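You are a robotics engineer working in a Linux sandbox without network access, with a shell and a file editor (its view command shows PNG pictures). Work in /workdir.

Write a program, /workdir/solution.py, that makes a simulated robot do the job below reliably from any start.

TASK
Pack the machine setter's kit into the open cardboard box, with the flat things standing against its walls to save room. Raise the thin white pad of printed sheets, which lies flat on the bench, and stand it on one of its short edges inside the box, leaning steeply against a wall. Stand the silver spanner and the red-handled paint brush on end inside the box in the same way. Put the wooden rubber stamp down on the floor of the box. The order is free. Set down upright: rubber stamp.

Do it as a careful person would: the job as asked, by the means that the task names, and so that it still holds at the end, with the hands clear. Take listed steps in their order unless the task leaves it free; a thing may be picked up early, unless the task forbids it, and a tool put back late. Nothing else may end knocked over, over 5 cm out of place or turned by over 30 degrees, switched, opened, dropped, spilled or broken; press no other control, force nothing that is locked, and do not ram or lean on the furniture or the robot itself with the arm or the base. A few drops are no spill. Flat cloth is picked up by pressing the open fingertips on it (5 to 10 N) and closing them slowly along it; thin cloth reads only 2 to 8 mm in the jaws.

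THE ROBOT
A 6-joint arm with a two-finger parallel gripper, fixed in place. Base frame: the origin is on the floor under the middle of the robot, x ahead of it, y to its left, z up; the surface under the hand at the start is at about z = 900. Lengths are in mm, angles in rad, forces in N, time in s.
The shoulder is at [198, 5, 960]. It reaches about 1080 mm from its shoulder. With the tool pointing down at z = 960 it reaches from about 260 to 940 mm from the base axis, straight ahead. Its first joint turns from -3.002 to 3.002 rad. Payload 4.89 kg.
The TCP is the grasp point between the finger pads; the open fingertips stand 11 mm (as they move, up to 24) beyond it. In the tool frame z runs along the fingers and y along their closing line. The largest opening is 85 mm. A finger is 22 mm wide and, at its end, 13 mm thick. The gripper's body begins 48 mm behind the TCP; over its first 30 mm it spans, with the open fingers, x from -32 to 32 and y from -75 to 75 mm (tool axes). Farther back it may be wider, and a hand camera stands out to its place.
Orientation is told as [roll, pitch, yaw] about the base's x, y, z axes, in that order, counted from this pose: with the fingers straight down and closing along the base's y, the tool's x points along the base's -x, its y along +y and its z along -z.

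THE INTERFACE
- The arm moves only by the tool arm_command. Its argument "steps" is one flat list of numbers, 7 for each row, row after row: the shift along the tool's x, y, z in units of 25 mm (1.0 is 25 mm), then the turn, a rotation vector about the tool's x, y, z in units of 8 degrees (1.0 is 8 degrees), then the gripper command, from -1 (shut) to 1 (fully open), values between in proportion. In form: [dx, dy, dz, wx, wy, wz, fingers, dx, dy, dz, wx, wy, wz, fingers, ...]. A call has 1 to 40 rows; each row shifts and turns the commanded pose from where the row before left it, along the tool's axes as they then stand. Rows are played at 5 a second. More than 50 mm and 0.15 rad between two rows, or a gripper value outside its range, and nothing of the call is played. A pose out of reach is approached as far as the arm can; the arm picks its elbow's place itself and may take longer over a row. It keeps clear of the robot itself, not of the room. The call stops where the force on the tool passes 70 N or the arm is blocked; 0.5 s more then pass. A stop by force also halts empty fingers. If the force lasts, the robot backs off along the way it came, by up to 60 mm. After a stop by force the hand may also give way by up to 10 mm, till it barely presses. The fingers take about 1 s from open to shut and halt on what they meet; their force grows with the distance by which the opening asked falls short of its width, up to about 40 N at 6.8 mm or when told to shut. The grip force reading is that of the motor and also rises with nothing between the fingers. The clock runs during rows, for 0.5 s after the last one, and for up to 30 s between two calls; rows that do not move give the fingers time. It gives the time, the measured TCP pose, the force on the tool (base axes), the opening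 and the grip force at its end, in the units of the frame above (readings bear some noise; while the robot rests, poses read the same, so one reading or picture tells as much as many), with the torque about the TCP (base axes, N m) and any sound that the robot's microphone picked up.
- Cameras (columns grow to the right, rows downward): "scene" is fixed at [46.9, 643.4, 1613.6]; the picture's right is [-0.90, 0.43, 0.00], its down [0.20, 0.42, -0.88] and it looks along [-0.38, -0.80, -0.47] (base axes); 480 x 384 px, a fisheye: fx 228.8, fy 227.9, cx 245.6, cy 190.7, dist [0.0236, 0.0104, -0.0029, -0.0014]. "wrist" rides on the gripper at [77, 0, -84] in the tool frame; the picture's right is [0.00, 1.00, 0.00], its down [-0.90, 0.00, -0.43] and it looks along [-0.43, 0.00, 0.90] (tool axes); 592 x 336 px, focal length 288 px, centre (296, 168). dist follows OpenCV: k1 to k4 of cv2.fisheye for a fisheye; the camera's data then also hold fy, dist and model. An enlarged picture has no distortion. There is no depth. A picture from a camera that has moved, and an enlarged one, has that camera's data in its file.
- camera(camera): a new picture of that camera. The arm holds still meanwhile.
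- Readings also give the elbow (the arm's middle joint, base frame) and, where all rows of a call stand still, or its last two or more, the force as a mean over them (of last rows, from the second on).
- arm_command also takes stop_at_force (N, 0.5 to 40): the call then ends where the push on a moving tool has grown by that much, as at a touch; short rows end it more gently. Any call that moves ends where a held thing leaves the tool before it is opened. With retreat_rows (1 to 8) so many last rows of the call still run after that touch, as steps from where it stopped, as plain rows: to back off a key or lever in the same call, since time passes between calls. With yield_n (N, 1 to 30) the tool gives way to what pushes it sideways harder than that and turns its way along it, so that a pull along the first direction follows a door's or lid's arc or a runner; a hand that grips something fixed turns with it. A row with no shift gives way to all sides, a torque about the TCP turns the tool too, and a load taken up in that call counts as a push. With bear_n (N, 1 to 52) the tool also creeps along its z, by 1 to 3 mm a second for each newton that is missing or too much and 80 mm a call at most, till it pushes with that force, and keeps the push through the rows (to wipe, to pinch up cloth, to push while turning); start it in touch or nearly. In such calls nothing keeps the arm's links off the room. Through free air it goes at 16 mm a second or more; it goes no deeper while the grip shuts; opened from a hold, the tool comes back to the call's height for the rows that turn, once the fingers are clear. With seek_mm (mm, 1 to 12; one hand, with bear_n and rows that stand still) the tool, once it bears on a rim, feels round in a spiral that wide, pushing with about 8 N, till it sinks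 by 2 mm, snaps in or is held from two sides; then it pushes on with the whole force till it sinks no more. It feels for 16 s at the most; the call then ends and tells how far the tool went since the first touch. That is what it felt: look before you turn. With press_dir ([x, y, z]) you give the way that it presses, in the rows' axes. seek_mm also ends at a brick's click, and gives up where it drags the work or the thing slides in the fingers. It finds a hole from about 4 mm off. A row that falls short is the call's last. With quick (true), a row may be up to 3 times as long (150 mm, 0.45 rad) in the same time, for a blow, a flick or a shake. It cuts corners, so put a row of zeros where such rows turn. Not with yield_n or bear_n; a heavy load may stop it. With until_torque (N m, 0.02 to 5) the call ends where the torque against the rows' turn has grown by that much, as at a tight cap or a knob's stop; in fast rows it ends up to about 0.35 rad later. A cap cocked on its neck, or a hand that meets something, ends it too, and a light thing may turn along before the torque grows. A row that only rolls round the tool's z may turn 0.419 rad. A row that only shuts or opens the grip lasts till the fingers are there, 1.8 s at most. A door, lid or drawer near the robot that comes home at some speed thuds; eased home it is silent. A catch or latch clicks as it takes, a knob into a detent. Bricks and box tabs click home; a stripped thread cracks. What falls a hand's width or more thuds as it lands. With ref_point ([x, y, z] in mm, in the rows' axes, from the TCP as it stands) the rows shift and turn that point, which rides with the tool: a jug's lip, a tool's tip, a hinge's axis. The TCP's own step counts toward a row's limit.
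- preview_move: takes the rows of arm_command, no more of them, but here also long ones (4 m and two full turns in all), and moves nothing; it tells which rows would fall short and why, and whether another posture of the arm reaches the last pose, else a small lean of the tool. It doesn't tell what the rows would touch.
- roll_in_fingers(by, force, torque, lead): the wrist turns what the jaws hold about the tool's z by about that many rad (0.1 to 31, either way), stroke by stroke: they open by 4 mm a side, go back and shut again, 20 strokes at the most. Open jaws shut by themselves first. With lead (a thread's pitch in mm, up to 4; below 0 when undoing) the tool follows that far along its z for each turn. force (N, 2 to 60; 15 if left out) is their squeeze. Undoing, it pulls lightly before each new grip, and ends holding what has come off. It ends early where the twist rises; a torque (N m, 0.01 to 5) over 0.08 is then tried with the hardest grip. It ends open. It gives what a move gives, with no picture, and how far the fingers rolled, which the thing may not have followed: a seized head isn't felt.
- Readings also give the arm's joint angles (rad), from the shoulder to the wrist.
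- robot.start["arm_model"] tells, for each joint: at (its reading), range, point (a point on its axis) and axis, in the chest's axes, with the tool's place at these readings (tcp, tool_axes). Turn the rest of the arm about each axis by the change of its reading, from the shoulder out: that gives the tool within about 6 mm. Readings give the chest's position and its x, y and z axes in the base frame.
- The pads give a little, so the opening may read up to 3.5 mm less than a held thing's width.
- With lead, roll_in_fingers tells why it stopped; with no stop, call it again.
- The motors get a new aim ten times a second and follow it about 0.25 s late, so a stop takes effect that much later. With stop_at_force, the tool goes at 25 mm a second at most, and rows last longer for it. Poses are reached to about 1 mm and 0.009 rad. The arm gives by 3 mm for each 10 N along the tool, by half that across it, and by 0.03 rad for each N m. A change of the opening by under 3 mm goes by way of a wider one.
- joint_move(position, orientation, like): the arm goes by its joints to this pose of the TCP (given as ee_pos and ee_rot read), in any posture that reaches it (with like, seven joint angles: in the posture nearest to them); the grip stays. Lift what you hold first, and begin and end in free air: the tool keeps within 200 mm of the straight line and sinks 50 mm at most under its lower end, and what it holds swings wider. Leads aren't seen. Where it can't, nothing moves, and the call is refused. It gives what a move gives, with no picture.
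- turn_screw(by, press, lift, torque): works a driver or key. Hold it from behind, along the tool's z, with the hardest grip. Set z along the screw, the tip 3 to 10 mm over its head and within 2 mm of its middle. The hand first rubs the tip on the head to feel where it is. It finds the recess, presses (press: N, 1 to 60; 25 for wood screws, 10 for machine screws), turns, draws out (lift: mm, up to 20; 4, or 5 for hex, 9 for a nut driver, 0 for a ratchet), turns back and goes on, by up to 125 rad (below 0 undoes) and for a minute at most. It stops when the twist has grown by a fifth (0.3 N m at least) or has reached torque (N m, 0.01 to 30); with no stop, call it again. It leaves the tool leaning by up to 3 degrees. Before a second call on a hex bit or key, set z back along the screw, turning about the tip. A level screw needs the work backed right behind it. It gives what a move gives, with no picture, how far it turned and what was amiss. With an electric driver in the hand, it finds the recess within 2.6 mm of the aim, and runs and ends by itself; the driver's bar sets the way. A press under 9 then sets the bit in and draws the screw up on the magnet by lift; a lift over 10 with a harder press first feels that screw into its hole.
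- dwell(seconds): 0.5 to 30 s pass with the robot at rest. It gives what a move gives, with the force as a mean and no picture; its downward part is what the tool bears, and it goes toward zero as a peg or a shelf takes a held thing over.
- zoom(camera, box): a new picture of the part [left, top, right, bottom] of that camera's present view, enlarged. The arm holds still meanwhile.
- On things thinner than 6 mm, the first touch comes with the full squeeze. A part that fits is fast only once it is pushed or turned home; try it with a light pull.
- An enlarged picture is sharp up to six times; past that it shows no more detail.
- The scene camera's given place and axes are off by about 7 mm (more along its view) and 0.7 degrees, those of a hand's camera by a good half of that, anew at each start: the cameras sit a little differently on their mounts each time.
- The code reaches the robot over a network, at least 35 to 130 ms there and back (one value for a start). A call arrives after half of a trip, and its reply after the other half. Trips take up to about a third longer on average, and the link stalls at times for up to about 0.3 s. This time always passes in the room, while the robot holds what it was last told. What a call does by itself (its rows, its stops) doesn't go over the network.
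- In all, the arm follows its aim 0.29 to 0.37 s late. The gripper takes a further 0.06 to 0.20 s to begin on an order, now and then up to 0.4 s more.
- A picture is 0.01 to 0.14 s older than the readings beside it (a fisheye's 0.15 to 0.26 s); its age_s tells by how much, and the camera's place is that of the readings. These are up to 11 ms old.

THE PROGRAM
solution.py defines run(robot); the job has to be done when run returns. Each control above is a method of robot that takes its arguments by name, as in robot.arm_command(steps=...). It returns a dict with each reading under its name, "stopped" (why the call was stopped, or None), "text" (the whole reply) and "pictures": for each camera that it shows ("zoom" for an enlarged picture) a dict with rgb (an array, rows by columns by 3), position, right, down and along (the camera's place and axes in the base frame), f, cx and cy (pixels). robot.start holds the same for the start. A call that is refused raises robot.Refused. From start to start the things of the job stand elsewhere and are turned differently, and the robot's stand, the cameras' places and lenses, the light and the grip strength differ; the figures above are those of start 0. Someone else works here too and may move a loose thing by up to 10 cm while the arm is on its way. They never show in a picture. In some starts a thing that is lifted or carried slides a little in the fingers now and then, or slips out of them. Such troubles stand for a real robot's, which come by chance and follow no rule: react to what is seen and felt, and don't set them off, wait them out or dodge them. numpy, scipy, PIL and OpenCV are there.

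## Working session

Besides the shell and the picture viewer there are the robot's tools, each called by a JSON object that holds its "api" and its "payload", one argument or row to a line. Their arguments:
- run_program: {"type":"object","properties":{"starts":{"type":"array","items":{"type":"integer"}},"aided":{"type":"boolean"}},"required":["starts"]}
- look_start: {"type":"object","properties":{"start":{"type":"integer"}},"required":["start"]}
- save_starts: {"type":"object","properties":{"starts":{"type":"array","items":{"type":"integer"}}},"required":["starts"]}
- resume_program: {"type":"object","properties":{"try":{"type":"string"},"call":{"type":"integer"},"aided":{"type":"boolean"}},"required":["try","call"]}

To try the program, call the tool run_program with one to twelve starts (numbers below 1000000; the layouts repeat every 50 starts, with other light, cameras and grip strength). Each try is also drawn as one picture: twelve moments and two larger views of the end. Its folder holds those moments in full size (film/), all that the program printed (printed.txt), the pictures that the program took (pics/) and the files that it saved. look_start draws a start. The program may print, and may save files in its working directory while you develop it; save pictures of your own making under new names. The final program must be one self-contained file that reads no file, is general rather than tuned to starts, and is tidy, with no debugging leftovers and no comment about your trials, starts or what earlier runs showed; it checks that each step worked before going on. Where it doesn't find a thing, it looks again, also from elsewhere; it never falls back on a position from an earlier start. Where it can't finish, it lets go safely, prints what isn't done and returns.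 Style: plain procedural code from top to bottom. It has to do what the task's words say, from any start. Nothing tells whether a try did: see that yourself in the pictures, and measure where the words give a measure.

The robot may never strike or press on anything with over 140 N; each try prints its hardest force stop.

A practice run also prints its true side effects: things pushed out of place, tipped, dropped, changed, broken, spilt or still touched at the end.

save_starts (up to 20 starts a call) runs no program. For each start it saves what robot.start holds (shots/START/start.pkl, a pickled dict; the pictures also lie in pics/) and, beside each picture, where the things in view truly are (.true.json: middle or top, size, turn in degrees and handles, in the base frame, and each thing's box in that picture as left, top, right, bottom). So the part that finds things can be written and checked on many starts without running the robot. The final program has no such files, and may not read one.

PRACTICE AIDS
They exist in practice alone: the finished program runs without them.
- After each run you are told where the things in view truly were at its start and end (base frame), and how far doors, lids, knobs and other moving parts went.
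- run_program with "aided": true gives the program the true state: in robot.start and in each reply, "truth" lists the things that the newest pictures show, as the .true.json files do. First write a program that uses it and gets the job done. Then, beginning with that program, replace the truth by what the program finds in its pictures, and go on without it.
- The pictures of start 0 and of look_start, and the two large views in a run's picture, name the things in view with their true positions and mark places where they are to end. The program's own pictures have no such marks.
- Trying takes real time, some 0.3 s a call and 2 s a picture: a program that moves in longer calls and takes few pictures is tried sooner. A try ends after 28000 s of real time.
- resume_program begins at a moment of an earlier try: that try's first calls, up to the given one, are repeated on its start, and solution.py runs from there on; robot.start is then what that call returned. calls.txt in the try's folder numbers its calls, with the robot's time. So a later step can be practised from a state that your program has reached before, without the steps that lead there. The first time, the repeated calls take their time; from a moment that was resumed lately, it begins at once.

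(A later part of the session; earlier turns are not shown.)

```bash
cd /workdir/src; ls -la; wc -l a_head.py b_pics.py c_find.py c_grip.py c_hbox.py d_1know.py d_2plan.py d_3act.py; cat a_head.py
```

```text
total 744
drwxr-xr-x  2 agent agent   4096 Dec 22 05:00 .
drwxr-xr-x 11 agent agent   4096 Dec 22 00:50 ..
-rw-r--r--  1 agent agent  23778 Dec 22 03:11 a_head.py
-rw-r--r--  1 agent agent  10759 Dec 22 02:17 b_pics.py
-rw-r--r--  1 agent agent  12978 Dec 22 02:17 c_find.py
-rw-r--r--  1 agent agent   8923 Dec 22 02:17 c_grip.py
-rw-r--r--  1 agent agent   5327 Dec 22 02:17 c_hbox.py
-rw-r--r--  1 agent agent 115437 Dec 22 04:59 core.py
-rw-r--r--  1 agent agent  10774 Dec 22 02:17 d_1know.py
-rw-r--r--  1 agent agent  29685 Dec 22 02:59 d_2plan.py
-rw-r--r--  1 agent agent  13213 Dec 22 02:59 d_3act.py
-rw-r--r--  1 agent agent   2862 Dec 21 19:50 dv.py
-rw-r--r--  1 agent agent    301 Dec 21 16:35 ed.py
-rw-r--r--  1 agent agent    543 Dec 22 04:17 ends.py
-rw-r--r--  1 agent agent   1726 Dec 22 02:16 fin.py
-rw-r--r--  1 agent agent    337 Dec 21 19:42 lg.sh
-rw-r--r--  1 agent agent 115456 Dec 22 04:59 lib.py
-rw-r--r--  1 agent agent    234 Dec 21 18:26 mk.sh
-rw-r--r--  1 agent agent    867 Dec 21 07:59 prep.py
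-rw-r--r--  1 agent agent   1233 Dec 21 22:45 prep2.py
-rw-r--r--  1 agent agent   1619 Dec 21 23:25 prep3.py
-rw-r--r--  1 agent agent    881 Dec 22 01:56 q.py
-rw-r--r--  1 agent agent   1237 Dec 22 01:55 q2.py
-rw-r--r--  1 agent agent    171 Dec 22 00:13 res.sh
-rw-r--r--  1 agent agent   1538 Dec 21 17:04 st.py
-rw-r--r--  1 agent agent   2178 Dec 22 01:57 syn.txt
-rw-r--r--  1 agent agent    612 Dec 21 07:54 t.py
-rw-r--r--  1 agent agent    821 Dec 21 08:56 t10.py
-rw-r--r--  1 agent agent   1731 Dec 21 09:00 t11.py
-rw-r--r--  1 agent agent    835 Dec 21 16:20 t12.py
-rw-r--r--  1 agent agent    919 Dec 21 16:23 t13.py
-rw-r--r--  1 agent agent   1032 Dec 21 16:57 t14.py
-rw-r--r--  1 agent agent    645 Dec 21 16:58 t15.py
-rw-r--r--  1 agent agent    709 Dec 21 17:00 t16.py
-rw-r--r--  1 agent agent    544 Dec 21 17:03 t17.py
-rw-r--r--  1 agent agent   1000 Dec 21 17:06 t18.py
-rw-r--r--  1 agent agent    966 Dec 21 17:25 t19.py
-rw-r--r--  1 agent agent   1237 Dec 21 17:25 t20.py
-rw-r--r--  1 agent agent    752 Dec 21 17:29 t21.py
-rw-r--r--  1 agent agent    502 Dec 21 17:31 t22.py
-rw-r--r--  1 agent agent    689 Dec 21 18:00 t23.py
-rw-r--r--  1 agent agent    704 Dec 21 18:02 t24.py
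-rw-r--r--  1 agent agent    867 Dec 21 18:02 t25.py
-rw-r--r--  1 agent agent    912 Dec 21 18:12 t26.py
-rw-r--r--  1 agent agent    978 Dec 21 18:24 t27.py
-rw-r--r--  1 agent agent   1360 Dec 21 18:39 t28.py
-rw-r--r--  1 agent agent   1423 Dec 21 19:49 t29.py
-rw-r--r--  1 agent agent    802 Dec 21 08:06 t3.py
-rw-r--r--  1 agent agent    927 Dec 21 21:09 t30.py
-rw-r--r--  1 agent agent    528 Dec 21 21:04 t31.py
-rw-r--r--  1 agent agent    650 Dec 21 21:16 t32.py
-rw-r--r--  1 agent agent   2291 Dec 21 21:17 t33.py
-rw-r--r--  1 agent agent    896 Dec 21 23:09 t34.py
-rw-r--r--  1 agent agent   1463 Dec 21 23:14 t35.py
-rw-r--r--  1 agent agent   1242 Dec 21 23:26 t36.py
-rw-r--r--  1 agent agent    949 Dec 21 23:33 t37.py
-rw-r--r--  1 agent agent    816 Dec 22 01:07 t38.py
-rw-r--r--  1 agent agent   3656 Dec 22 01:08 t39.py
-rw-r--r--  1 agent agent    336 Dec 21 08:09 t4.py
-rw-r--r--  1 agent agent   1254 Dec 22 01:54 t40.py
-rw-r--r--  1 agent agent    693 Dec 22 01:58 t41.py
-rw-r--r--  1 agent agent    573 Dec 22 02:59 t42.py
-rw-r--r--  1 agent agent    777 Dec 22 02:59 t43.py
-rw-r--r--  1 agent agent   1377 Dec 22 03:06 t44.py
-rw-r--r--  1 agent agent   2165 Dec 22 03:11 t45.py
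-rw-r--r--  1 agent agent    459 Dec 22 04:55 t46.py
-rw-r--r--  1 agent agent    676 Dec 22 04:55 t47.py
-rw-r--r--  1 agent agent   1699 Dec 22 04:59 t48.py
-rw-r--r--  1 agent agent    998 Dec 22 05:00 t49.py
-rw-r--r--  1 agent agent   1099 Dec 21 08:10 t5.py
-rw-r--r--  1 agent agent   1399 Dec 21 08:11 t6.py
-rw-r--r--  1 agent agent   1278 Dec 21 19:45 t7.py
-rw-r--r--  1 agent agent    383 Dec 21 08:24 t8.py
-rw-r--r--  1 agent agent    733 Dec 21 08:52 t9.py
-rw-r--r--  1 agent agent    997 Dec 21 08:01 v1.py
-rw-r--r--  1 agent agent    615 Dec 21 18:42 v10.py
-rw-r--r--  1 agent agent    890 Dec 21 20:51 v11.py
-rw-r--r--  1 agent agent    669 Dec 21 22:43 v12.py
-rw-r--r--  1 agent agent    957 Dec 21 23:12 v13.py
-rw-r--r--  1 agent agent    797 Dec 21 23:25 v14.py
-rw-r--r--  1 agent agent   1240 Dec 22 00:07 v15.py
-rw-r--r--  1 agent agent    460 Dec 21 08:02 v2.py
-rw-r--r--  1 agent agent    932 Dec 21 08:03 v3.py
-rw-r--r--  1 agent agent    700 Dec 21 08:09 v4.py
-rw-r--r--  1 agent agent    398 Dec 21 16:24 v5.py
-rw-r--r--  1 agent agent    404 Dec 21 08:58 v6.py
-rw-r--r--  1 agent agent    796 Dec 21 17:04 v7.py
-rw-r--r--  1 agent agent    957 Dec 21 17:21 v8.py
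-rw-r--r--  1 agent agent    713 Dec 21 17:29 v9.py
-rw-r--r--  1 agent agent    892 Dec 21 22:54 x_data.py
-rw-r--r--  1 agent agent   4886 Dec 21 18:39 x_dev.py
-rw-r--r--  1 agent agent    856 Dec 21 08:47 x_drift.py
-rw-r--r--  1 agent agent    968 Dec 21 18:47 x_drop.py
-rw-r--r--  1 agent agent   1104 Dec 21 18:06 x_drop0.py
-rw-r--r--  1 agent agent   1218 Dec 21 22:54 x_drop2.py
-rw-r--r--  1 agent agent   1164 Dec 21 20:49 x_hand.py
-rw-r--r--  1 agent agent    983 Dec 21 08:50 x_mast.py
-rw-r--r--  1 agent agent   1200 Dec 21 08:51 x_prev.py
-rw-r--r--  1 agent agent   2503 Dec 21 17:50 x_probe.py
-rw-r--r--  1 agent agent   1291 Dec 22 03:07 x_probe2.py
-rw-r--r--  1 agent agent    601 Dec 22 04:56 x_probe3.py
-rw-r--r--  1 agent agent   1055 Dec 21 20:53 x_res.py
-rw-r--r--  1 agent agent    252 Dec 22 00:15 x_res2.py
-rw-r--r--  1 agent agent    582 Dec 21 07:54 x_survey.py
   546 a_head.py
   226 b_pics.py
   250 c_find.py
   161 c_grip.py
    99 c_hbox.py
   256 d_1know.py
   564 d_2plan.py
   362 d_3act.py
  2464 total
"""Pack the machine setter's kit into the open cardboard box.

The hand camera surveys the bench, calibrates itself and maps what stands about. The stamp is set on
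the floor of the box. Spanner and brush are gripped at a slant, turned on end and leant on a wall.
The pad is too wide for the jaws, so it is slid over the bench's edge, pinched there and leant too.

Lengths are in mm and angles in rad. A pose is a 4 x 4 matrix in the base frame. A thing's frame has
its origin in its middle and x along its length; z points up while it rests as it does on the bench.
"""
from itertools import combinations, islice, product
from types import SimpleNamespace

import cv2
import numpy as np
from scipy import ndimage
from scipy.optimize import least_squares, minimize
from scipy.spatial import cKDTree
from scipy.spatial.transform import Rotation

EX, EY, EZ = np.eye(3)
DEG = np.pi / 180

# The robot.
TOOL_DOWN = np.diag([-1.0, 1.0, -1.0])
ARM_BASE = np.array([60.0, 0.0, 960.0])
UPPER_ARM, FOREARM, SIDE_STEP, WRIST_LINK, HAND_LENGTH = 425.0, 392.0, 134.0, 100.0, 242.0
JOINT_LOW = np.array([-2.6, -0.6, 0.3, -1.05, 0.35, -3.02])
JOINT_HIGH = np.array([2.6, 1.85, 2.76, 4.65, 2.79, 3.02])
CAMERA_MOUNT = np.array([[0, -0.9027, -0.4303, 77], [1, 0, 0, 0], [0, -0.4303, 0.9027, -85], [0, 0, 0, 1]])
MAST_HEAD = np.array([-63.0, -198.0, 1530.0])
SHUT, OPEN = 0.0, 85.0

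# The bench, the box and the kit.
BENCH_Z, FLOOR_Z, RIM_Z = 900.0, 906.0, 1100.0
BOX_HALF = np.array([130.5, 100.5])
RIM_HALF = BOX_HALF + 7
BOX_SKIRT = 28.0
BOX_SHIFT = 38.0
BACK_DEPTH = 440.0
SIZE = {"stamp": (62, 32, 78), "spanner": (174, 30, 9), "brush": (220, 51, 17), "pad": (148, 105, 6)}
KNOB_Z, KNOB_RADIUS = 22.0, 16.0

# How things are held: the end that will stand on the floor, the place of the grip, and a cost.
HOLDS = {"spanner": ((1, -48, 0), (-1, 30, 10)), "brush": ((1, -72, 0), (-1, 35, 10))}
SLANT = {"spanner": 47, "brush": 42}
BALANCE = {"spanner": (0, -25, 25), "brush": (28, -38, -70)}
ORDER = ("stamp", "brush", "pad", "spanner")
MOST_MOVES = 24
HOVER = 70.0
LEAN, STEEP = 14 * DEG, 66 * DEG
PRESS_GAP, PINCH_GAP, PINCH = 72.0, 44.0, 28 * DEG
PAD_GAP, PAD_FOOT, PAD_TILT = 15.0, 46.0, 15 * DEG

# Pictures are laid out on a plane in cells of this size, and each cell is rated for these traits.
CELL = 1.5
TRAITS = ("seen", "red", "warm", "pale", "busy", "dark", "vivid", "spine", "ink", "shade")

FACE_Z = {"spanner": 4, "brush": 13, "pad": 6}
SURE = {"box": 0.4, "stamp": 0.66, "spanner": 0.56, "brush": 0.55, "pad": 0.55, "held": 0.3, "packed": 0.3,
        "rim": 0.25}
SURE_IN_BOX = {"stamp": 0.6, "spanner": 0.5, "brush": 0.45, "pad": 0.58}

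job = SimpleNamespace()


class Setback(Exception):
    """A step did not work; the thing in hand has to be looked for and tackled afresh."""


class Slip(Setback):
    """The fingers have lost what they held."""


# ---------------------------------------------------------------- geometry

def unit(v):
    return v / np.linalg.norm(v, axis=-1, keepdims=True)


def heading(angle):
    return np.array([np.cos(angle), np.sin(angle), 0.0])


def wrap(angle):
    return (angle + np.pi) % (2 * np.pi) - np.pi


def turn(axis, angle):
    """Rotation matrices about a unit axis, for one angle or many."""
    k = np.cross(np.eye(3), axis)
    angle = np.asarray(angle, float)[..., None, None]
    return np.eye(3) + np.sin(angle) * k + (1 - np.cos(angle)) * (k @ k)


def pose(place, axes=np.eye(3)):
    place = np.asarray(place, float)
    T = np.zeros(np.broadcast_shapes(place.shape[:-1], axes.shape[:-2]) + (4, 4))
    T[..., :3, :3], T[..., :3, 3], T[..., 3, 3] = axes, place, 1
    return T


def flat_pose(x, y, z, yaw):
    return pose([x, y, z], turn(EZ, yaw))


def yaw_of(T):
    return np.arctan2(T[1, 0], T[0, 0])


def shifted(T, by):
    return pose(by) @ T


def placed(T, points):
    """Points given in the frame T, told in the base frame."""
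    return np.asarray(points, float) @ np.swapaxes(T[..., :3, :3], -1, -2) + T[..., None, :3, 3]


def within(T, points):
    """Points given in the base frame, told in the frame T."""
    return (np.asarray(points, float) - T[:3, 3]) @ T[:3, :3]


def between(a, b):
    """The distance between the origins of two frames."""
    return np.linalg.norm(a[:3, 3] - b[:3, 3])


def apart(a, b):
    """How far two poses differ, with a turn counted at 100 mm from its axis."""
    return between(a, b) + 100 * Rotation.from_matrix(a[:3, :3].T @ b[:3, :3]).magnitude()


def tool_axes(z, y):
    z = unit(z)
    y = unit(y - z * (y @ z))
    return np.column_stack([np.cross(y, z), y, z])


def tool_at(point, local, axes):
    """The pose with these axes that puts its point `local` on `point`."""
    return pose(point - axes @ np.asarray(local, float), axes)


def line(stations, step=15.0, swing=0.08):
    """Poses along straight legs through the stations, the first one included."""
    poses = [stations[0][None]]
    for a, b in zip(stations, stations[1:]):
        shift = b[:3, 3] - a[:3, 3]
        spin = Rotation.from_matrix(a[:3, :3].T @ b[:3, :3]).as_rotvec()
        count = int(max(np.linalg.norm(shift) / step, np.linalg.norm(spin) / swing)) + 1
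        t = np.linspace(0, 1, count + 1)[1:, None]
        poses.append(pose(a[:3, 3] + t * shift, a[:3, :3] @ Rotation.from_rotvec(t * spin).as_matrix()))
    return np.concatenate(poses)


# ---------------------------------------------------------------- the arm and its room

def arm_frames(Q):
    """For rows of joint angles: the tool's poses, and the arm's corner points from shoulder to wrist."""
    base = turn(EZ, Q[:, 0])
    upper = base @ turn(EY, Q[:, 1])
    fore = base @ turn(EY, Q[:, 1] + Q[:, 2])
    wrist = base @ turn(EY, Q[:, 1] + Q[:, 2] - Q[:, 3])
    side = base[..., 1]
    shoulder = ARM_BASE + SIDE_STEP * side
    elbow = ARM_BASE + UPPER_ARM * upper[..., 2]
    cuff = elbow + FOREARM * fore[..., 2]
    centre = cuff + SIDE_STEP * side + WRIST_LINK * wrist[..., 0]
    axes = wrist @ turn(EX, np.pi / 2 - Q[:, 4]) @ TOOL_DOWN @ turn(EZ, Q[:, 5])
    corners = [shoulder, elbow + SIDE_STEP * side, elbow, cuff, cuff + SIDE_STEP * side, centre]
    return pose(centre + HAND_LENGTH * axes[..., 2], axes), np.stack(corners, 1)


def joints_for(poses):
    """Joint angles for rows of tool poses, elbow up; None if one of them is out of reach."""
    centre = poses[:, :3, 3] - HAND_LENGTH * poses[:, :3, 2] - ARM_BASE
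    radius = np.hypot(centre[:, 0], centre[:, 1])
    if radius.min() < SIDE_STEP + 90:
        return None
    q1 = np.arctan2(centre[:, 1], centre[:, 0]) - np.arcsin(SIDE_STEP / radius)
    axes = turn(EZ, -q1) @ poses[:, :3, :3]
    q5 = np.arccos(np.clip(axes[:, 1, 2], -1, 1))
    pitch = np.arctan2(-axes[:, 0, 2], -axes[:, 2, 2])
    out = np.sqrt(radius ** 2 - SIDE_STEP ** 2) - WRIST_LINK * np.cos(pitch)
    up = centre[:, 2] + WRIST_LINK * np.sin(pitch)
    bend = (out ** 2 + up ** 2 - UPPER_ARM ** 2 - FOREARM ** 2) / (2 * UPPER_ARM * FOREARM)
    if np.abs(bend).max() > 1:
        return None
    q3 = np.arccos(bend)
    q2 = np.arctan2(out, up) - np.arctan2(FOREARM * np.sin(q3), UPPER_ARM + FOREARM * bend)
    roll = TOOL_DOWN @ turn(EX, q5 - np.pi / 2) @ turn(EY, -pitch) @ axes
    q6 = np.unwrap(np.arctan2(roll[:, 1, 0], roll[:, 0, 0]))
    Q = np.column_stack([q1, q2, q3, q2 + q3 - pitch, q5, q6])
    return Q if np.all((Q > JOINT_LOW) & (Q < JOINT_HIGH)) else None


def tip_z(gap):
    """How far the fingertips stand beyond the TCP at this opening."""
    return np.sqrt(57.5 ** 2 - (gap / 2 - 5.5) ** 2) - 33.3


def finger_balls(gap):
    return np.array([(x, side * (gap / 2 + 6.5), tip_z(gap) - back, 7)
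                     for x, side, back in product((-4.5, 4.5), (-1, 1), (7, 19, 32))])


def hand_balls(gap):
    """Balls (x, y, z, radius) in the tool frame that fill the hand behind its fingers."""
    balls = [(0, 0, -110, 42), (0, 0, -140, 42), (0, 0, -180, 44), (0, 0, -220, 48), (0, 0, -255, 50),
             (82, 0, -97, 22), (55, 0, -115, 12)]
    for side in (-1, 1):
        balls += [(0, side * 63, z, 13) for z in (-44, -58, -72, -86)]
        balls += [(0, side * (gap / 2 + 20), tip_z(gap) - 50, 12), (0, side * 20, -80, 32),
                  (0, side * (gap / 2 + 5), tip_z(gap) - 54, 19)]
    return np.array(balls, float)


def half_width(name, x):
    """Half the width of a flat thing at x along its length."""
    if name == "pad":
        return SIZE["pad"][1] / 2 + 0 * x
    if name == "spanner":
        return np.interp(x, [-87, -84, -80, -76.5, -72, -66, 40, 59, 65, 73, 80, 87],
                         [0, 7, 10, 10.5, 9.5, 6.3, 6.3, 8, 12.5, 14.5, 13, 7])
    return np.interp(x, [-110, -105, -96, -82, -62, -38, -27, -8, 14, 52, 110],
                     [0, 8, 12.5, 14.8, 12.8, 9.5, 11, 19, 24.5, 24.5, 25.5])


def thing_balls(name):
    """Balls (x, y, z, radius) in a thing's own frame that fill it."""
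    length, _, height = SIZE[name]
    if name == "stamp":
        base = [(x, y, -29, 10) for x in (-22, -7, 7, 22) for y in (-6.5, 6.5)]
        return np.array(base + [(0, 0, -8, 10), (0, 0, 6, 11), (0, 0, KNOB_Z, KNOB_RADIUS)], float)
    radius = height / 2
    balls = []
    for x in np.linspace(radius - length / 2, length / 2 - radius, 13):
        half = max(half_width(name, x) - radius, 0)
        balls += [(x, y, 0, radius) for y in np.linspace(-half, half, int(half / 8) + 2)]
    return np.array(balls)


def moved_balls(T, balls):
    return np.column_stack([placed(T, balls[:, :3]), balls[:, 3]])


def outside(*overshoots):
    """Signed distance from a block, given how far a point lies beyond each of its faces."""
    overshoots = np.array(np.broadcast_arrays(*overshoots))
    return np.linalg.norm(np.maximum(overshoots, 0), axis=0) + np.minimum(overshoots.max(0), 0)


def from_bench(points):
    """Distance from the bench and from the handles on its front."""
    depth, z = within(job.bench, points)[..., 0], points[..., 2]
    return np.minimum(outside(-depth, z - BENCH_Z), outside(-depth - 30, z - BENCH_Z + 45))


def from_mast(points):
    """Distance from the mast behind the arm and from the housing on top of it."""
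    offset = points - MAST_HEAD
    return np.minimum(np.linalg.norm(offset[..., :2], axis=-1) - 20, np.linalg.norm(offset, axis=-1) - 118)


def from_box(points):
    """Distance from the box's walls with their turned-down flaps."""
    beyond = np.abs(within(job.box, points)[..., :2]) - BOX_HALF
    skirt = np.interp(points[..., 2:], [RIM_Z - 100, RIM_Z], [BOX_SKIRT, 8])
    return outside(-np.max(beyond, -1), outside(*np.moveaxis(beyond - skirt, -1, 0)), points[..., 2] - RIM_Z)


def from_others(points, but):
    """Distance from the mapped clutter, the unmapped back of the bench and the kit but one thing."""
    depth, along = np.moveaxis(within(job.bench, points)[..., :2], -1, 0)
    distance = BACK_DEPTH - depth
    for name, T in job.things.items():
        there = within(job.bench, T[:3, 3])
        nook = np.minimum(there[0] + 130 - depth, 220 - np.abs(along - there[1]))
        distance = np.maximum(distance, np.minimum(nook, 1250 - points[..., 2]))
    distance = np.minimum(distance, job.clutter.query(points, distance_upper_bound=110)[0])
    for name, T in job.things.items():
        if name != but:
            balls = moved_balls(T, thing_balls(name))
            gaps, nearest = cKDTree(balls[:, :3]).query(points)
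            distance = np.minimum(distance, gaps - balls[nearest, 3])
    return distance


def link_balls(corners):
    """The middles and radii of balls that fill the arm's links, for rows of its corner points."""
    shoulder, outer, elbow, cuff, wrist, centre = np.moveaxis(corners, 1, 0)
    side = (outer - elbow) / SIDE_STEP
    under = np.cross(side, unit(outer - shoulder))
    ridges = [out * side + down * under for out, down in ((56, 42), (14, 49), (-30, 47))]
    links = [(shoulder, outer, 10, 54, 54), (outer, elbow, 4, 60, 60), (elbow, cuff, 10, 58, 48),
             (cuff, wrist, 4, 61, 44), (wrist + 0.24 * (wrist - centre), centre, 4, 46, 45)]
    links += [((2 * shoulder + outer) / 3 + ridge, outer + ridge, 10, 32, 32) for ridge in ridges]
    return (np.concatenate([np.linspace(a, b, count, axis=1) for a, b, count, *_ in links], 1),
            np.concatenate([np.linspace(first, last, count) for *_, count, first, last in links]))


def room_at(Q, gap, name=None, grip=None, touching=False):
    """Least free space about the arm for each row of joint angles.

    name is the thing being worked on and grip its pose in the tool, if it moves with the hand.
    With touching, the fingers and that thing are meant to come close to the bench and the box.
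    """
    poses, corners = arm_frames(Q)
    links, link_radii = link_balls(corners)
    tips = finger_balls(gap)
    if grip is not None:
        tips = np.vstack([tips, moved_balls(grip, thing_balls(name))])
    balls = np.vstack([tips, hand_balls(gap)])
    points = np.concatenate([placed(poses, balls[:, :3]), links], 1)
    fixed = np.minimum(from_bench(points), from_box(points))
    if touching:
        fixed[:, :len(tips)] = np.inf
    room = np.min([fixed, from_mast(points), from_others(points, name)], 0) - np.concatenate([balls[:, 3], link_radii])
    front = np.nonzero(balls[:, 2] > -150)[0]
    from_links = np.linalg.norm(points[:, front, None] - links[:, None, :24], axis=-1).min(-1)
    return np.minimum(room.min(1), (from_links - balls[front, 3] - 55).min(1))


def room_along(stations, gap, name=None, grip=None, touching=False):
    """Least free space on straight legs through the stations; minus infinity if out of reach."""
    Q = joints_for(line(stations))
    return -np.inf if Q is None else room_at(Q, gap, name, grip, touching).min()


def best_plan(plans, least=3.0, enough=22.0):
    """Of (cost, legs, plan) the plan with the best balance of cost and room, or None.

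    legs holds the arguments of room_along for each stretch that has to be free.
    """
    best, best_worth = None, -np.inf
    for cost, legs, plan in sorted(plans, key=lambda entry: entry[0]):
        if enough - cost <= best_worth:
            break
        room = enough
        for leg in legs:
            room = min(room, room_along(*leg))
            if room < least or room - cost <= best_worth:
                break
        else:
            best, best_worth = plan, room - cost
    return best


# ---------------------------------------------------------------- moving

def note(reply):
    axes = Rotation.from_euler("xyz", reply["ee_rot"]).as_matrix() @ TOOL_DOWN
    job.tool = pose(reply["ee_pos"], axes)
    job.joints = np.delete(np.array(reply["joint angles"], float), 2)
    job.width = reply["grip_width"]
    job.reply = reply


def play(poses, gaps=None, **options):
    """Send one row for each pose; returns why the arm stopped early, or None."""
    gaps = [job.gap] * len(poses) if gaps is None else gaps
    for first in range(0, len(poses), 40):
        steps = []
        for T, job.gap in zip(poses[first:first + 40], gaps[first:first + 40]):
            change = np.linalg.inv(job.aim) @ T
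            spin = Rotation.from_matrix(change[:3, :3]).as_rotvec()
            steps += [*(change[:3, 3] / 25), *(spin / (8 * DEG)), np.clip(2 * job.gap / OPEN - 1, -1, 1)]
            job.aim = T
        try:
            reply = job.robot.arm_command(steps=[float(value) for value in steps], **options)
        except job.robot.Refused as refusal:
            job.aim = job.tool
            raise Setback(f"a move was refused: {refusal}") from None
        note(reply)
        stopped = reply["stopped"] or ("out of reach" if "out of reach" in reply["text"] else None)
        if stopped or "bear_n" in options or between(job.aim, job.tool) > 12:
            job.aim = job.tool
        if stopped:
            return stopped
    return None


def check_hold():
    """If the fingers have lost what they held, note over which place that was."""
    if job.held and job.width < 0.4 * job.held_width:
        name, job.held = job.held, None
        job.things[name] = flat_pose(*(job.tool @ job.grip)[:2, 3], BENCH_Z + SIZE[name][2] / 2, 0)
        job.lost.add(name)
        raise Slip(f"the {name} slipped out of the fingers")


def play_through(poses, **options):
    stopped = play(poses, **options)
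    check_hold()
    if stopped:
        raise Setback(f"the arm was stopped: {stopped}")


def go(*stations, step=25.0, **options):
    """Move straight through the stations, by `step` mm a row."""
    play_through(line([job.aim, *stations], step, min(0.12, step / 200))[1:], **options)


def set_gap(gap, pace=17.0):
    """Open or shut the fingers by `pace` mm a row."""
    gaps = np.linspace(job.width, gap, int(abs(gap - job.width) / pace) + 2)[1:].tolist() + [gap] * 3
    play([job.aim] * len(gaps), gaps)


def creep(*stations, force=4.0, step=5.0):
    """Move slowly through the stations till something is touched; tells whether that happened."""
    stopped = play(line([job.aim, *stations], step)[1:], stop_at_force=force)
    check_hold()
    return stopped is not None


def feel_down(limit, force=2.5):
    """Sink very slowly by up to `limit` mm; tells whether something was touched."""
    return creep(shifted(job.aim, -limit * EZ), force=force, step=1.0)


def joint_path(corners):
    """Joint angles along straight legs in joint space, close enough together to be rows."""
    path = [corners[0][None]]
    for a, b in zip(corners, corners[1:]):
        probe = arm_frames(np.linspace(a, b, 9))[0]
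        shift = np.linalg.norm(np.diff(probe[:, :3, 3], axis=0), axis=1).max()
        spin = Rotation.from_matrix(np.swapaxes(probe[:-1, :3, :3], 1, 2) @ probe[1:, :3, :3]).magnitude().max()
        path.append(np.linspace(a, b, int(8 * max(shift / 32, spin / 0.12)) + 2)[1:])
    return np.concatenate(path)


def load():
    """The hand's opening, and what it holds and how."""
    return job.width, job.held, job.grip if job.held else None


def clear_path(path, distance):
    """Whether the arm keeps its distance from everything along a path; it may be closer at the ends."""
    way = np.cumsum(np.linalg.norm(np.diff(path, axis=0, prepend=path[:1]), axis=1))
    first, last = room_at(path[[0, -1]], *load()) - 2
    margin = np.minimum(np.minimum(first + 40 * way, last + 40 * (way[-1] - way)), distance)
    return all(np.all(room_at(path[::every], *load()) >= margin[::every]) for every in (5, 1))


def low_routes(start, end):
    """Routes that carry a thing low along the front of the bench, and raise and turn it late."""
    ends = arm_frames(np.array([start, end]))[0]
    middles = (ends @ job.grip)[:, :3, 3]
    first, last = within(job.bench, middles)[:, 1]
    for share, depth, higher in product((0, 0.25, 0.45, 0.6, 0.75), (110, 170, 230), (0, 60)):
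        place = placed(job.bench, [[depth, first + share * (last - first), 0]])[0]
        corners = []
        for T, middle, rise_by in zip(ends, middles, (higher, -higher)):
            swing = np.diff([np.arctan2(*(point - ARM_BASE)[1::-1]) for point in (middle, place)])[0]
            corners.append(joints_for(flat_pose(*place[:2], middle[2] + rise_by, swing) @ shifted(T, -middle)[None]))
        if all(corner is not None for corner in corners):
            yield [start, corners[0][0], corners[1][0], end]


def route_costs(routes):
    """How long routes are; with a thing in the hand, stretches count the more the worse a fall there would be."""
    shares = np.linspace(0, 1, 8)[:, None]
    Q = np.concatenate([routes[:, i, None] * (1 - shares) + routes[:, i + 1, None] * shares for i in range(3)], 1)
    lengths = np.linalg.norm(np.diff(Q, axis=1) * [2, 1.5, 1, 1, 1, 1], axis=2)
    if not job.held:
        return lengths.sum(1)
    middles = (arm_frames(Q[:, 1:].reshape(-1, 6))[0] @ job.grip)[:, :3, 3]
    depth, _, height = within(job.bench, middles).T
    off_front = np.interp(depth - height / 3, [-150, 0, 60], [12, 4, 0])
    far_back = np.interp(depth + height / 6, [260, 380], [0, 3])
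    over_box = np.interp((np.abs(within(job.box, middles)[:, :2]) - BOX_HALF).max(1), [0, 110], [2, 0])
    from_tall = job.clutter.query(middles * [1, 1, 0] + (BENCH_Z + 80) * EZ, distance_upper_bound=120)[0]
    over_clutter = np.interp(from_tall, [30, 120], [3, 0]) * (over_box < 2)
    harm = (0.3 + height / 300) * (1 + over_box) + off_front + far_back + over_clutter
    return (lengths * harm.reshape(lengths.shape)).sum(1)


def first_clear(routes, distance):
    """The cheapest of these routes on which the arm keeps its distance, or None."""
    routes = routes[np.argsort(route_costs(routes))]
    return next((route for route in routes if clear_path(joint_path(route), distance)), None)


def improved(route, distance):
    """A cheaper route than this one, found by shifting its corners at random."""
    for spread in np.geomspace(0.3, 0.04, 10):
        routes = np.repeat(route[None], 120, 0)
        routes[:, 1:3] += job.dice.normal(0, spread, (120, 2, 6)) * (job.dice.uniform(size=(120, 2, 6)) < 0.5)
        routes[:, 1:3] = np.clip(routes[:, 1:3], JOINT_LOW, JOINT_HIGH)
        cheaper = routes[route_costs(routes) < route_costs(route[None])]
        better = first_clear(np.concatenate([cheaper, [route]]), distance)
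        route = route if better is None else better
    return route


def route_to(goal):
    """A free path in joint space to a tool pose, direct or by way of other postures; None if there is none."""
    start, end = job.joints, joints_for(goal[None])[0]
    routes = [np.linspace(start, end, 4)] + (list(low_routes(start, end)) if job.held else [])
    for tuck, rise_by, first, last in product((0.4, 0.7, 1.0), (-0.5, -0.25, 0, 0.25), (0, 0.15), (0.85, 1)):
        corners = start + np.outer((first, last), end - start) + [0, -tuck, tuck - rise_by, -rise_by, 0, 0]
        routes.append([start, *np.clip(corners, JOINT_LOW, JOINT_HIGH), end])
    for spread in np.linspace(0.05, 0.7, 500):
        shares = np.sort(job.dice.uniform(0, 1, (2, 1)), 0) + job.dice.normal(0, spread / 2, (2, 6))
        bulge = job.dice.normal(0, spread, (job.dice.integers(1, 3), 6)) * [0.3, 0.6, 0.6, 0.8, 0.5, 0.3]
        corners = start + np.clip(shares, 0, 1) * (end - start) + bulge
        routes.append([start, *np.clip(corners, JOINT_LOW, JOINT_HIGH), end])
    for distance in (22, 12, 4):
        route = first_clear(np.array(routes), distance)
        if route is not None:
            return joint_path(improved(route, distance) if job.held else route)
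    return None


def path_poses(path, goal):
    return np.concatenate([line([job.aim, *arm_frames(path[1:])[0]], 45, 0.14)[1:], [goal]])


def step_clear():
    """Creep up or toward the front of the bench, wherever there is more room; tells whether that worked."""
    goals = [shifted(job.aim, up * EZ - out * job.bench[:3, 0]) for out, up in ((0, 60), (80, 0), (80, -40))]
    goal = max(goals, key=lambda T: room_along([job.aim, T], *load()) + room_along([T], *load()) / 4)
    return joints_for(goal[None]) is not None and not creep(goal, force=8)


def travel(goal):
    """Go to a tool pose through free air, stepping clear first if there is no way from here."""
    if joints_for(goal[None]) is None:
        raise Setback("a place is out of the arm's reach")
    if between(job.aim, job.tool) > 2:
        job.aim = job.tool
    for _ in range(5):
        path = route_to(goal)
        if path is not None:
            stopped = play(path_poses(path, goal))
            check_hold()
            if stopped is None:
                return
            if stopped == "out of reach":
                continue
            raise Setback(f"the arm was stopped: {stopped}")
        if not step_clear():
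            break
    raise Setback("there is no free way for the arm")
```

```bash
cd /workdir/src; cat d_3act.py
```

```text
# ---------------------------------------------------------------- handling

def touch_down(goal, level):
    """Bring the fingertips down on a surface; tells how far over the expected level they came to rest."""
    if not creep(shifted(goal, 4 * EZ)):
        feel_down(9)
    log("touch", lowest_tip(job.tool, job.width) - level)
    return lowest_tip(job.tool, job.width) - level


def rise(by):
    """Go straight up by as much of this as the arm can."""
    tops = [shifted(job.aim, height * EZ) for height in np.linspace(by, by / 4, 4)]
    for top in [top for top in tops if joints_for(top[None]) is not None][:1] * 2:
        if play(line([job.aim, top], 15)[1:]) is None:
            break
    check_hold()


def hover(name, way_for, gap):
    """Bring the tool to the start of a way that depends on a thing's pose; tells whether that is still there."""
    job.gap = gap
    travel(way_for(job.things[name])[0])
    if in_box(job.things[name]):
        return True
    if not look_again(name):
        return False
    over = way_for(job.things[name])[0]
    (go if apart(over, job.aim) < 40 else travel)(over)
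    return True


def under_fingers(name):
    """Whether a thing lies where the fingertips expect it; a place that was in doubt before has been seen to."""
    last = job.things[name]
    T = spot(name, [snap()], last, (60, 60), 0.08, 0.7)
    if bad_luck(job.tool) or T is not None and between(T, last) < 16 and abs(T[:3, 0] @ last[:3, 0]) > 0.98:
        return True
    job.failed.append(job.tool)
    return False


def slide(name, plan):
    """Slide a flat thing along the bench under the fingertips."""
    if not hover(name, lambda T: approach(T, plan.press), plan.gap):
        return
    start = job.things[name]
    high = touch_down(start @ plan.press, lowest_tip(start @ plan.press, plan.gap))
    if (-7 if name == "spanner" else -3) < high < 14 and under_fingers(name):
        push = dict(bear_n=12, press_dir=list(-job.aim[2, :3]))
        play([job.aim] * 4, **push)
        poses = line([start] + plan.way[1:], 10, 0.05)[1:] @ plan.press
        for part in np.array_split(poses, len(poses) // 40 + 1):
            part[:, 2, 3] = job.aim[2, 3]
            if play(part, **dict(push, press_dir=list(-job.aim[2, :3]))):
                break
        job.things[name] = job.tool @ np.linalg.inv(plan.press)
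    rise(12)
    rise(120)
    look_again(name)


def draw(name, way):
    """Draw a thing along the floor of the box under the fingertips, with a light touch."""
    job.gap = SHUT
    travel(shifted(way[0], 225 * EZ))
    job.failed.append(way[0])
    if -9 < touch_down(way[0], lowest_tip(way[0], SHUT)) < 20:
        end = shifted(way[1], job.aim[:3, 3] - way[0][:3, 3])
        play(line([job.aim, job.aim, end], 3)[1:], bear_n=3, press_dir=list(-job.aim[2, :3]))
    rise(225)
    search(name)


def prop(name, way):
    """Push the foot of a leaning thing toward the wall."""
    job.gap = SHUT
    travel(shifted(way[0], 225 * EZ))
    if not creep(way[0], force=3):
        creep(way[1], force=4, step=3)
        go(way[0], step=10)
    else:
        job.failed.append(way[0])
    rise(225)
    search(name)


def shift_box(way):
    """Slide the box under the fingertips, which press on its floor."""
    job.gap, job.box_shifted = 40, True
    travel(way[0])
    if abs(touch_down(way[1], FLOOR_Z)) < 5:
        play([job.aim] * 4, bear_n=12)
        play(line([job.aim, shifted(job.aim, way[2][:3, 3] - way[1][:3, 3])], 4)[1:], bear_n=12)
    rise(225)
    find_box()


def hold(name, grip):
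    job.held, job.held_width, job.grip, job.first_grip = name, job.width, grip, grip
    job.packed.discard(name)
    log("held", name)


def take(name, grasp):
    """Grip the stamp, the spanner or the brush and lift it; tells whether it is in the hand."""
    gap, width = open_for(name, grasp, in_box(job.things[name])), grip_width(name, grasp)
    if not hover(name, lambda T: approach(T, grasp), gap):
        return False
    T = job.things[name]
    way, ground = approach(T, grasp), ground_under(T)
    if len(way) > 2 and creep(way[1]):
        there = False
    elif name == "stamp" or lowest_tip(way[-1], gap) > ground + 4:
        there = not creep(way[-1]) or apart(job.tool, way[-1]) < 6
    else:
        high = touch_down(way[-1], ground)
        there, T = high < 8, shifted(T, high * (high > 3) * EZ)
        past_edge, stretch = -high * (high < -3), (tip_z(gap) - tip_z(width)) * job.aim[2, 2]
        go(shifted(job.aim, (0.7 + past_edge + stretch) * EZ))
    if there:
        set_gap(SHUT, 8)
        log("shut", job.width, width)
    if not there or abs(job.width - width) > 6:
        log("miss", there, job.tool[2, 3] - way[-1][2, 3], job.reply["ft_force"])
        job.failed.append(way[-1])
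        set_gap(gap)
        go(*[tool for tool in way[::-1] if tool[2, 3] > job.aim[2, 3] + 3] or way[:1], step=12)
        look_again(name)
        return False
    hold(name, np.linalg.inv(job.tool) @ T)
    go(way[1] if len(way) > 2 else shifted(job.aim, 15 * EZ), step=5)
    go(way[0], step=12)
    return True


def pinch(plan):
    """Pinch the pad's overhanging end and lift it; tells whether it is in the hand."""
    if not hover("pad", lambda _: plan.way, PINCH_GAP):
        return False
    blocked = creep(plan.way[1], plan.way[2], force=6)
    if not blocked:
        go(*plan.way[3:], step=6)
        set_gap(SHUT, 4)
        log("shut", job.width, 6)
    if blocked or abs(job.width - SIZE["pad"][2]) > 3:
        job.failed.append(plan.way[2])
        set_gap(PINCH_GAP, 6)
        go(*plan.way[:2][::-1] if blocked else plan.way[::-1], step=10)
        search("pad")
        return False
    hold("pad", plan.grip)
    job.pinch = plan
    go(*plan.lift[1:], step=10)
    return True


def set_down(name):
    """Put the held thing back on the bench; if it has pivoted in the fingers, the bench turns it back."""
    if name == "pad":
        travel(job.pinch.lift[-1])
        go(*job.pinch.lift[::-1], step=10)
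        let_go(job.things[name], PINCH_GAP)
        go(*job.pinch.way[::-1], step=8)
        return
    plan = plan_set_down(name, job.first_grip) or plan_set_down(name, job.first_grip, False)
    if plan is None:
        raise Setback(f"the bench has no room for the {name}")
    travel(plan.way[0])
    if not creep(shifted(plan.way[1], 8 * EZ), force=3 if name == "stamp" else 8):
        feel_down(25, 2.0 if name == "stamp" else 4.0)
    if name != "stamp":
        go(shifted(job.aim, 0.7 * EZ))
    let_go(plan.rest, plan.gap, 6)
    rise(HOVER)


def let_go(rest, gap, pace=3.0):
    job.things[job.held], job.held = rest, None
    set_gap(gap, pace)


def check_grip(view, doubt=1):
    """See how the spanner or the brush now sits in the fingers; tells whether it has moved there."""
    likeness, grip = grip_seen(view, doubt)
    log("grip", likeness, job.dbg, apart(grip, job.grip), view)
    moved = likeness > SURE["held"] and apart(grip, job.grip) > 7 * doubt
    if moved:
        job.grip = grip
    return moved


def line_up(name):
    """Carry the held thing to the mouth of the box; returns the plan and pictures that show the rim."""
    for first in (True, False):
        plan = plan_place(name, job.grip, 10) or plan_place(name, job.grip, 3)
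        if plan is None:
            raise Setback(f"the box has no room for the {name}")
        travel(plan.way[0])
        views = [snap()]
        log("over", views[0])
        if name not in SLANT:
            return plan, views
        if not (first and check_grip(views[0])):
            creep(shifted(plan.way[0], -100 * EZ), force=3)
            return plan, views + [snap()]


def lower(name, plan, view):
    """Lower the held thing to the floor of the box; tells whether it stands there as planned."""
    low = plan.way[-1]
    if name in SLANT and check_grip(view, 2):
        return False
    touched = creep(*plan.way[1:-1], shifted(low, 8 * EZ), force=3) or feel_down(22, 2.0)
    high = job.tool[2, 3] - low[2, 3]
    log("floor", touched, high)
    if not touched or high > 30:
        return False
    if name in SLANT:
        job.grip = job.grip @ pose(-high * (job.tool @ job.grip)[2, 0] * EX)
        check_grip(snap(), 2)
        length = (job.tool @ job.grip)[:3, 0]
        return abs(np.sign(length[2]) * length @ plan.out - np.sin(LEAN)) < 0.13
    return True


def put_in(name):
    """Carry the held thing into the box and leave it there."""
    if name in SLANT:
        check_grip(snap())
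    for _ in range(4):
        plan, views = line_up(name)
        in_place = box_in_place(views)
        if in_place and lower(name, plan, views[-1]):
            break
        go(*[T for T in plan.way[::-1] if T[2, 3] > job.aim[2, 3]], step=12)
        if not in_place:
            find_box()
    else:
        raise Setback(f"the {name} did not come to stand on the floor of the box")
    job.packed.add(name)
    if name == "stamp":
        let_go(plan.rest, 55)
        go(plan.way[0])
    elif name == "pad":
        foot = job.tool[:3, 3] + job.tool[:3, 2] * (FLOOR_Z + 1 - job.tool[2, 3]) / job.tool[2, 2]
        foot[2] = FLOOR_Z
        let_go(plan.rest, PAD_GAP)
        poses = tip_over(foot, plan.out, plan.side)
        go(*poses[1:-1], step=5)
        go(poses[-1])
    else:
        let_go(plan.rest, plan.gap)
        go(shifted(job.aim, plan.away[1][:3, 3] - plan.away[0][:3, 3]), step=10)
        go(plan.away[2])
    check_box()


def make_room(name):
    """Take another thing out of the box again, or slide the box, if that lets the hand get at this one."""
    boxed = in_box(job.things[name])
    if (boxed or not box_has_room(name)) and (unpack := plan_unpack(name)) is not None:
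        log("move", unpack[0], "unpack")
        if take(*unpack):
            set_down(unpack[0])
    elif name != "pad" and not boxed and not job.box_shifted and (way := plan_box_shift(name)) is not None:
        log("move", "box", "shift")
        shift_box(way)
    else:
        if not boxed:
            map_bench(fresh_views())
        job.lost.add(name)
        raise Setback(f"the hand has no room to take the {name}")


def advance(name):
    """Make one move toward getting a thing into the box."""
    kind, plan = next_move(name) or (None, None)
    log("move", name, kind)
    if kind == "slide":
        slide(name, plan)
    elif kind == "draw":
        draw(name, plan)
    elif kind == "prop":
        prop(name, plan)
    elif kind == "shift":
        if take(name, plan):
            set_down(name)
    elif kind == "take":
        if take(name, plan):
            put_in(name)
    elif kind == "pinch":
        if pinch(plan):
            put_in(name)
    elif stands_well(name, job.things[name]):
        job.packed.add(name)
    else:
        make_room(name)


def free_hand():
    """After a setback: raise the hand and set down what it still holds, if need be right below."""
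    for _ in range(3):
        try:
            rise(60 if job.held else 100)
            return set_down(job.held) if job.held else None
        except Setback:
            log("setback", "free", traceback.format_exc()[-80:].strip())
            continue
    if job.held:
        name, middle = job.held, (job.tool @ job.grip)[:3, 3]
        if play(line([job.aim, shifted(job.aim, (BENCH_Z - middle[2]) * EZ)], 5)[1:], stop_at_force=3):
            let_go(job.tool @ job.grip, job.width + 14)
            job.lost.add(name)
            rise(150)


def pack_all():
    """Work on the things in their order; first on those that lie in the box, last on those that gave trouble."""
    moves, setbacks, troubles = dict.fromkeys(ORDER, 0), dict.fromkeys(ORDER, 0), {}
    while not job.held:
        todo = [name for name in ORDER if name not in job.packed and moves[name] < MOST_MOVES and setbacks[name] < 4]
        strays = [name for name in todo if name in boxed_things()]
        if strays:
            name = min(strays, key=lambda name: (setbacks[name], moves[name] // 4, -job.things[name][2, 3]))
        elif todo:
            name = min(todo, key=setbacks.get)
        else:
            break
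        moves[name] += 1
        try:
            if name in job.lost:
                search(name)
            else:
                advance(name)
        except Setback as setback:
            log("setback", name, str(setback))
            troubles[name] = setback
            setbacks[name] += not isinstance(setback, Slip)
            free_hand()
    return troubles


def run(robot):
    vars(job).update(robot=robot, camera_fix=np.eye(4), calibrated=False, cast=0, gap=OPEN, held=None, things={},
                     packed=set(), lost=set(), failed=[], fits={}, pad_place=None, box_shifted=False,
                     dice=np.random.default_rng(1))
    note(robot.start)
    job.aim = job.tool
    try:
        survey()
        job.lost = set(SIZE) - set(job.things)
        find_box()
        troubles = pack_all()
    except (Setback, robot.Refused) as setback:
        troubles = dict.fromkeys(ORDER, setback)
    for name in ORDER:
        if name not in job.packed:
            print(f"Not done: the {name} is not packed ({troubles.get(name, 'no move got it there')}).")
    log("END", job.packed)
```

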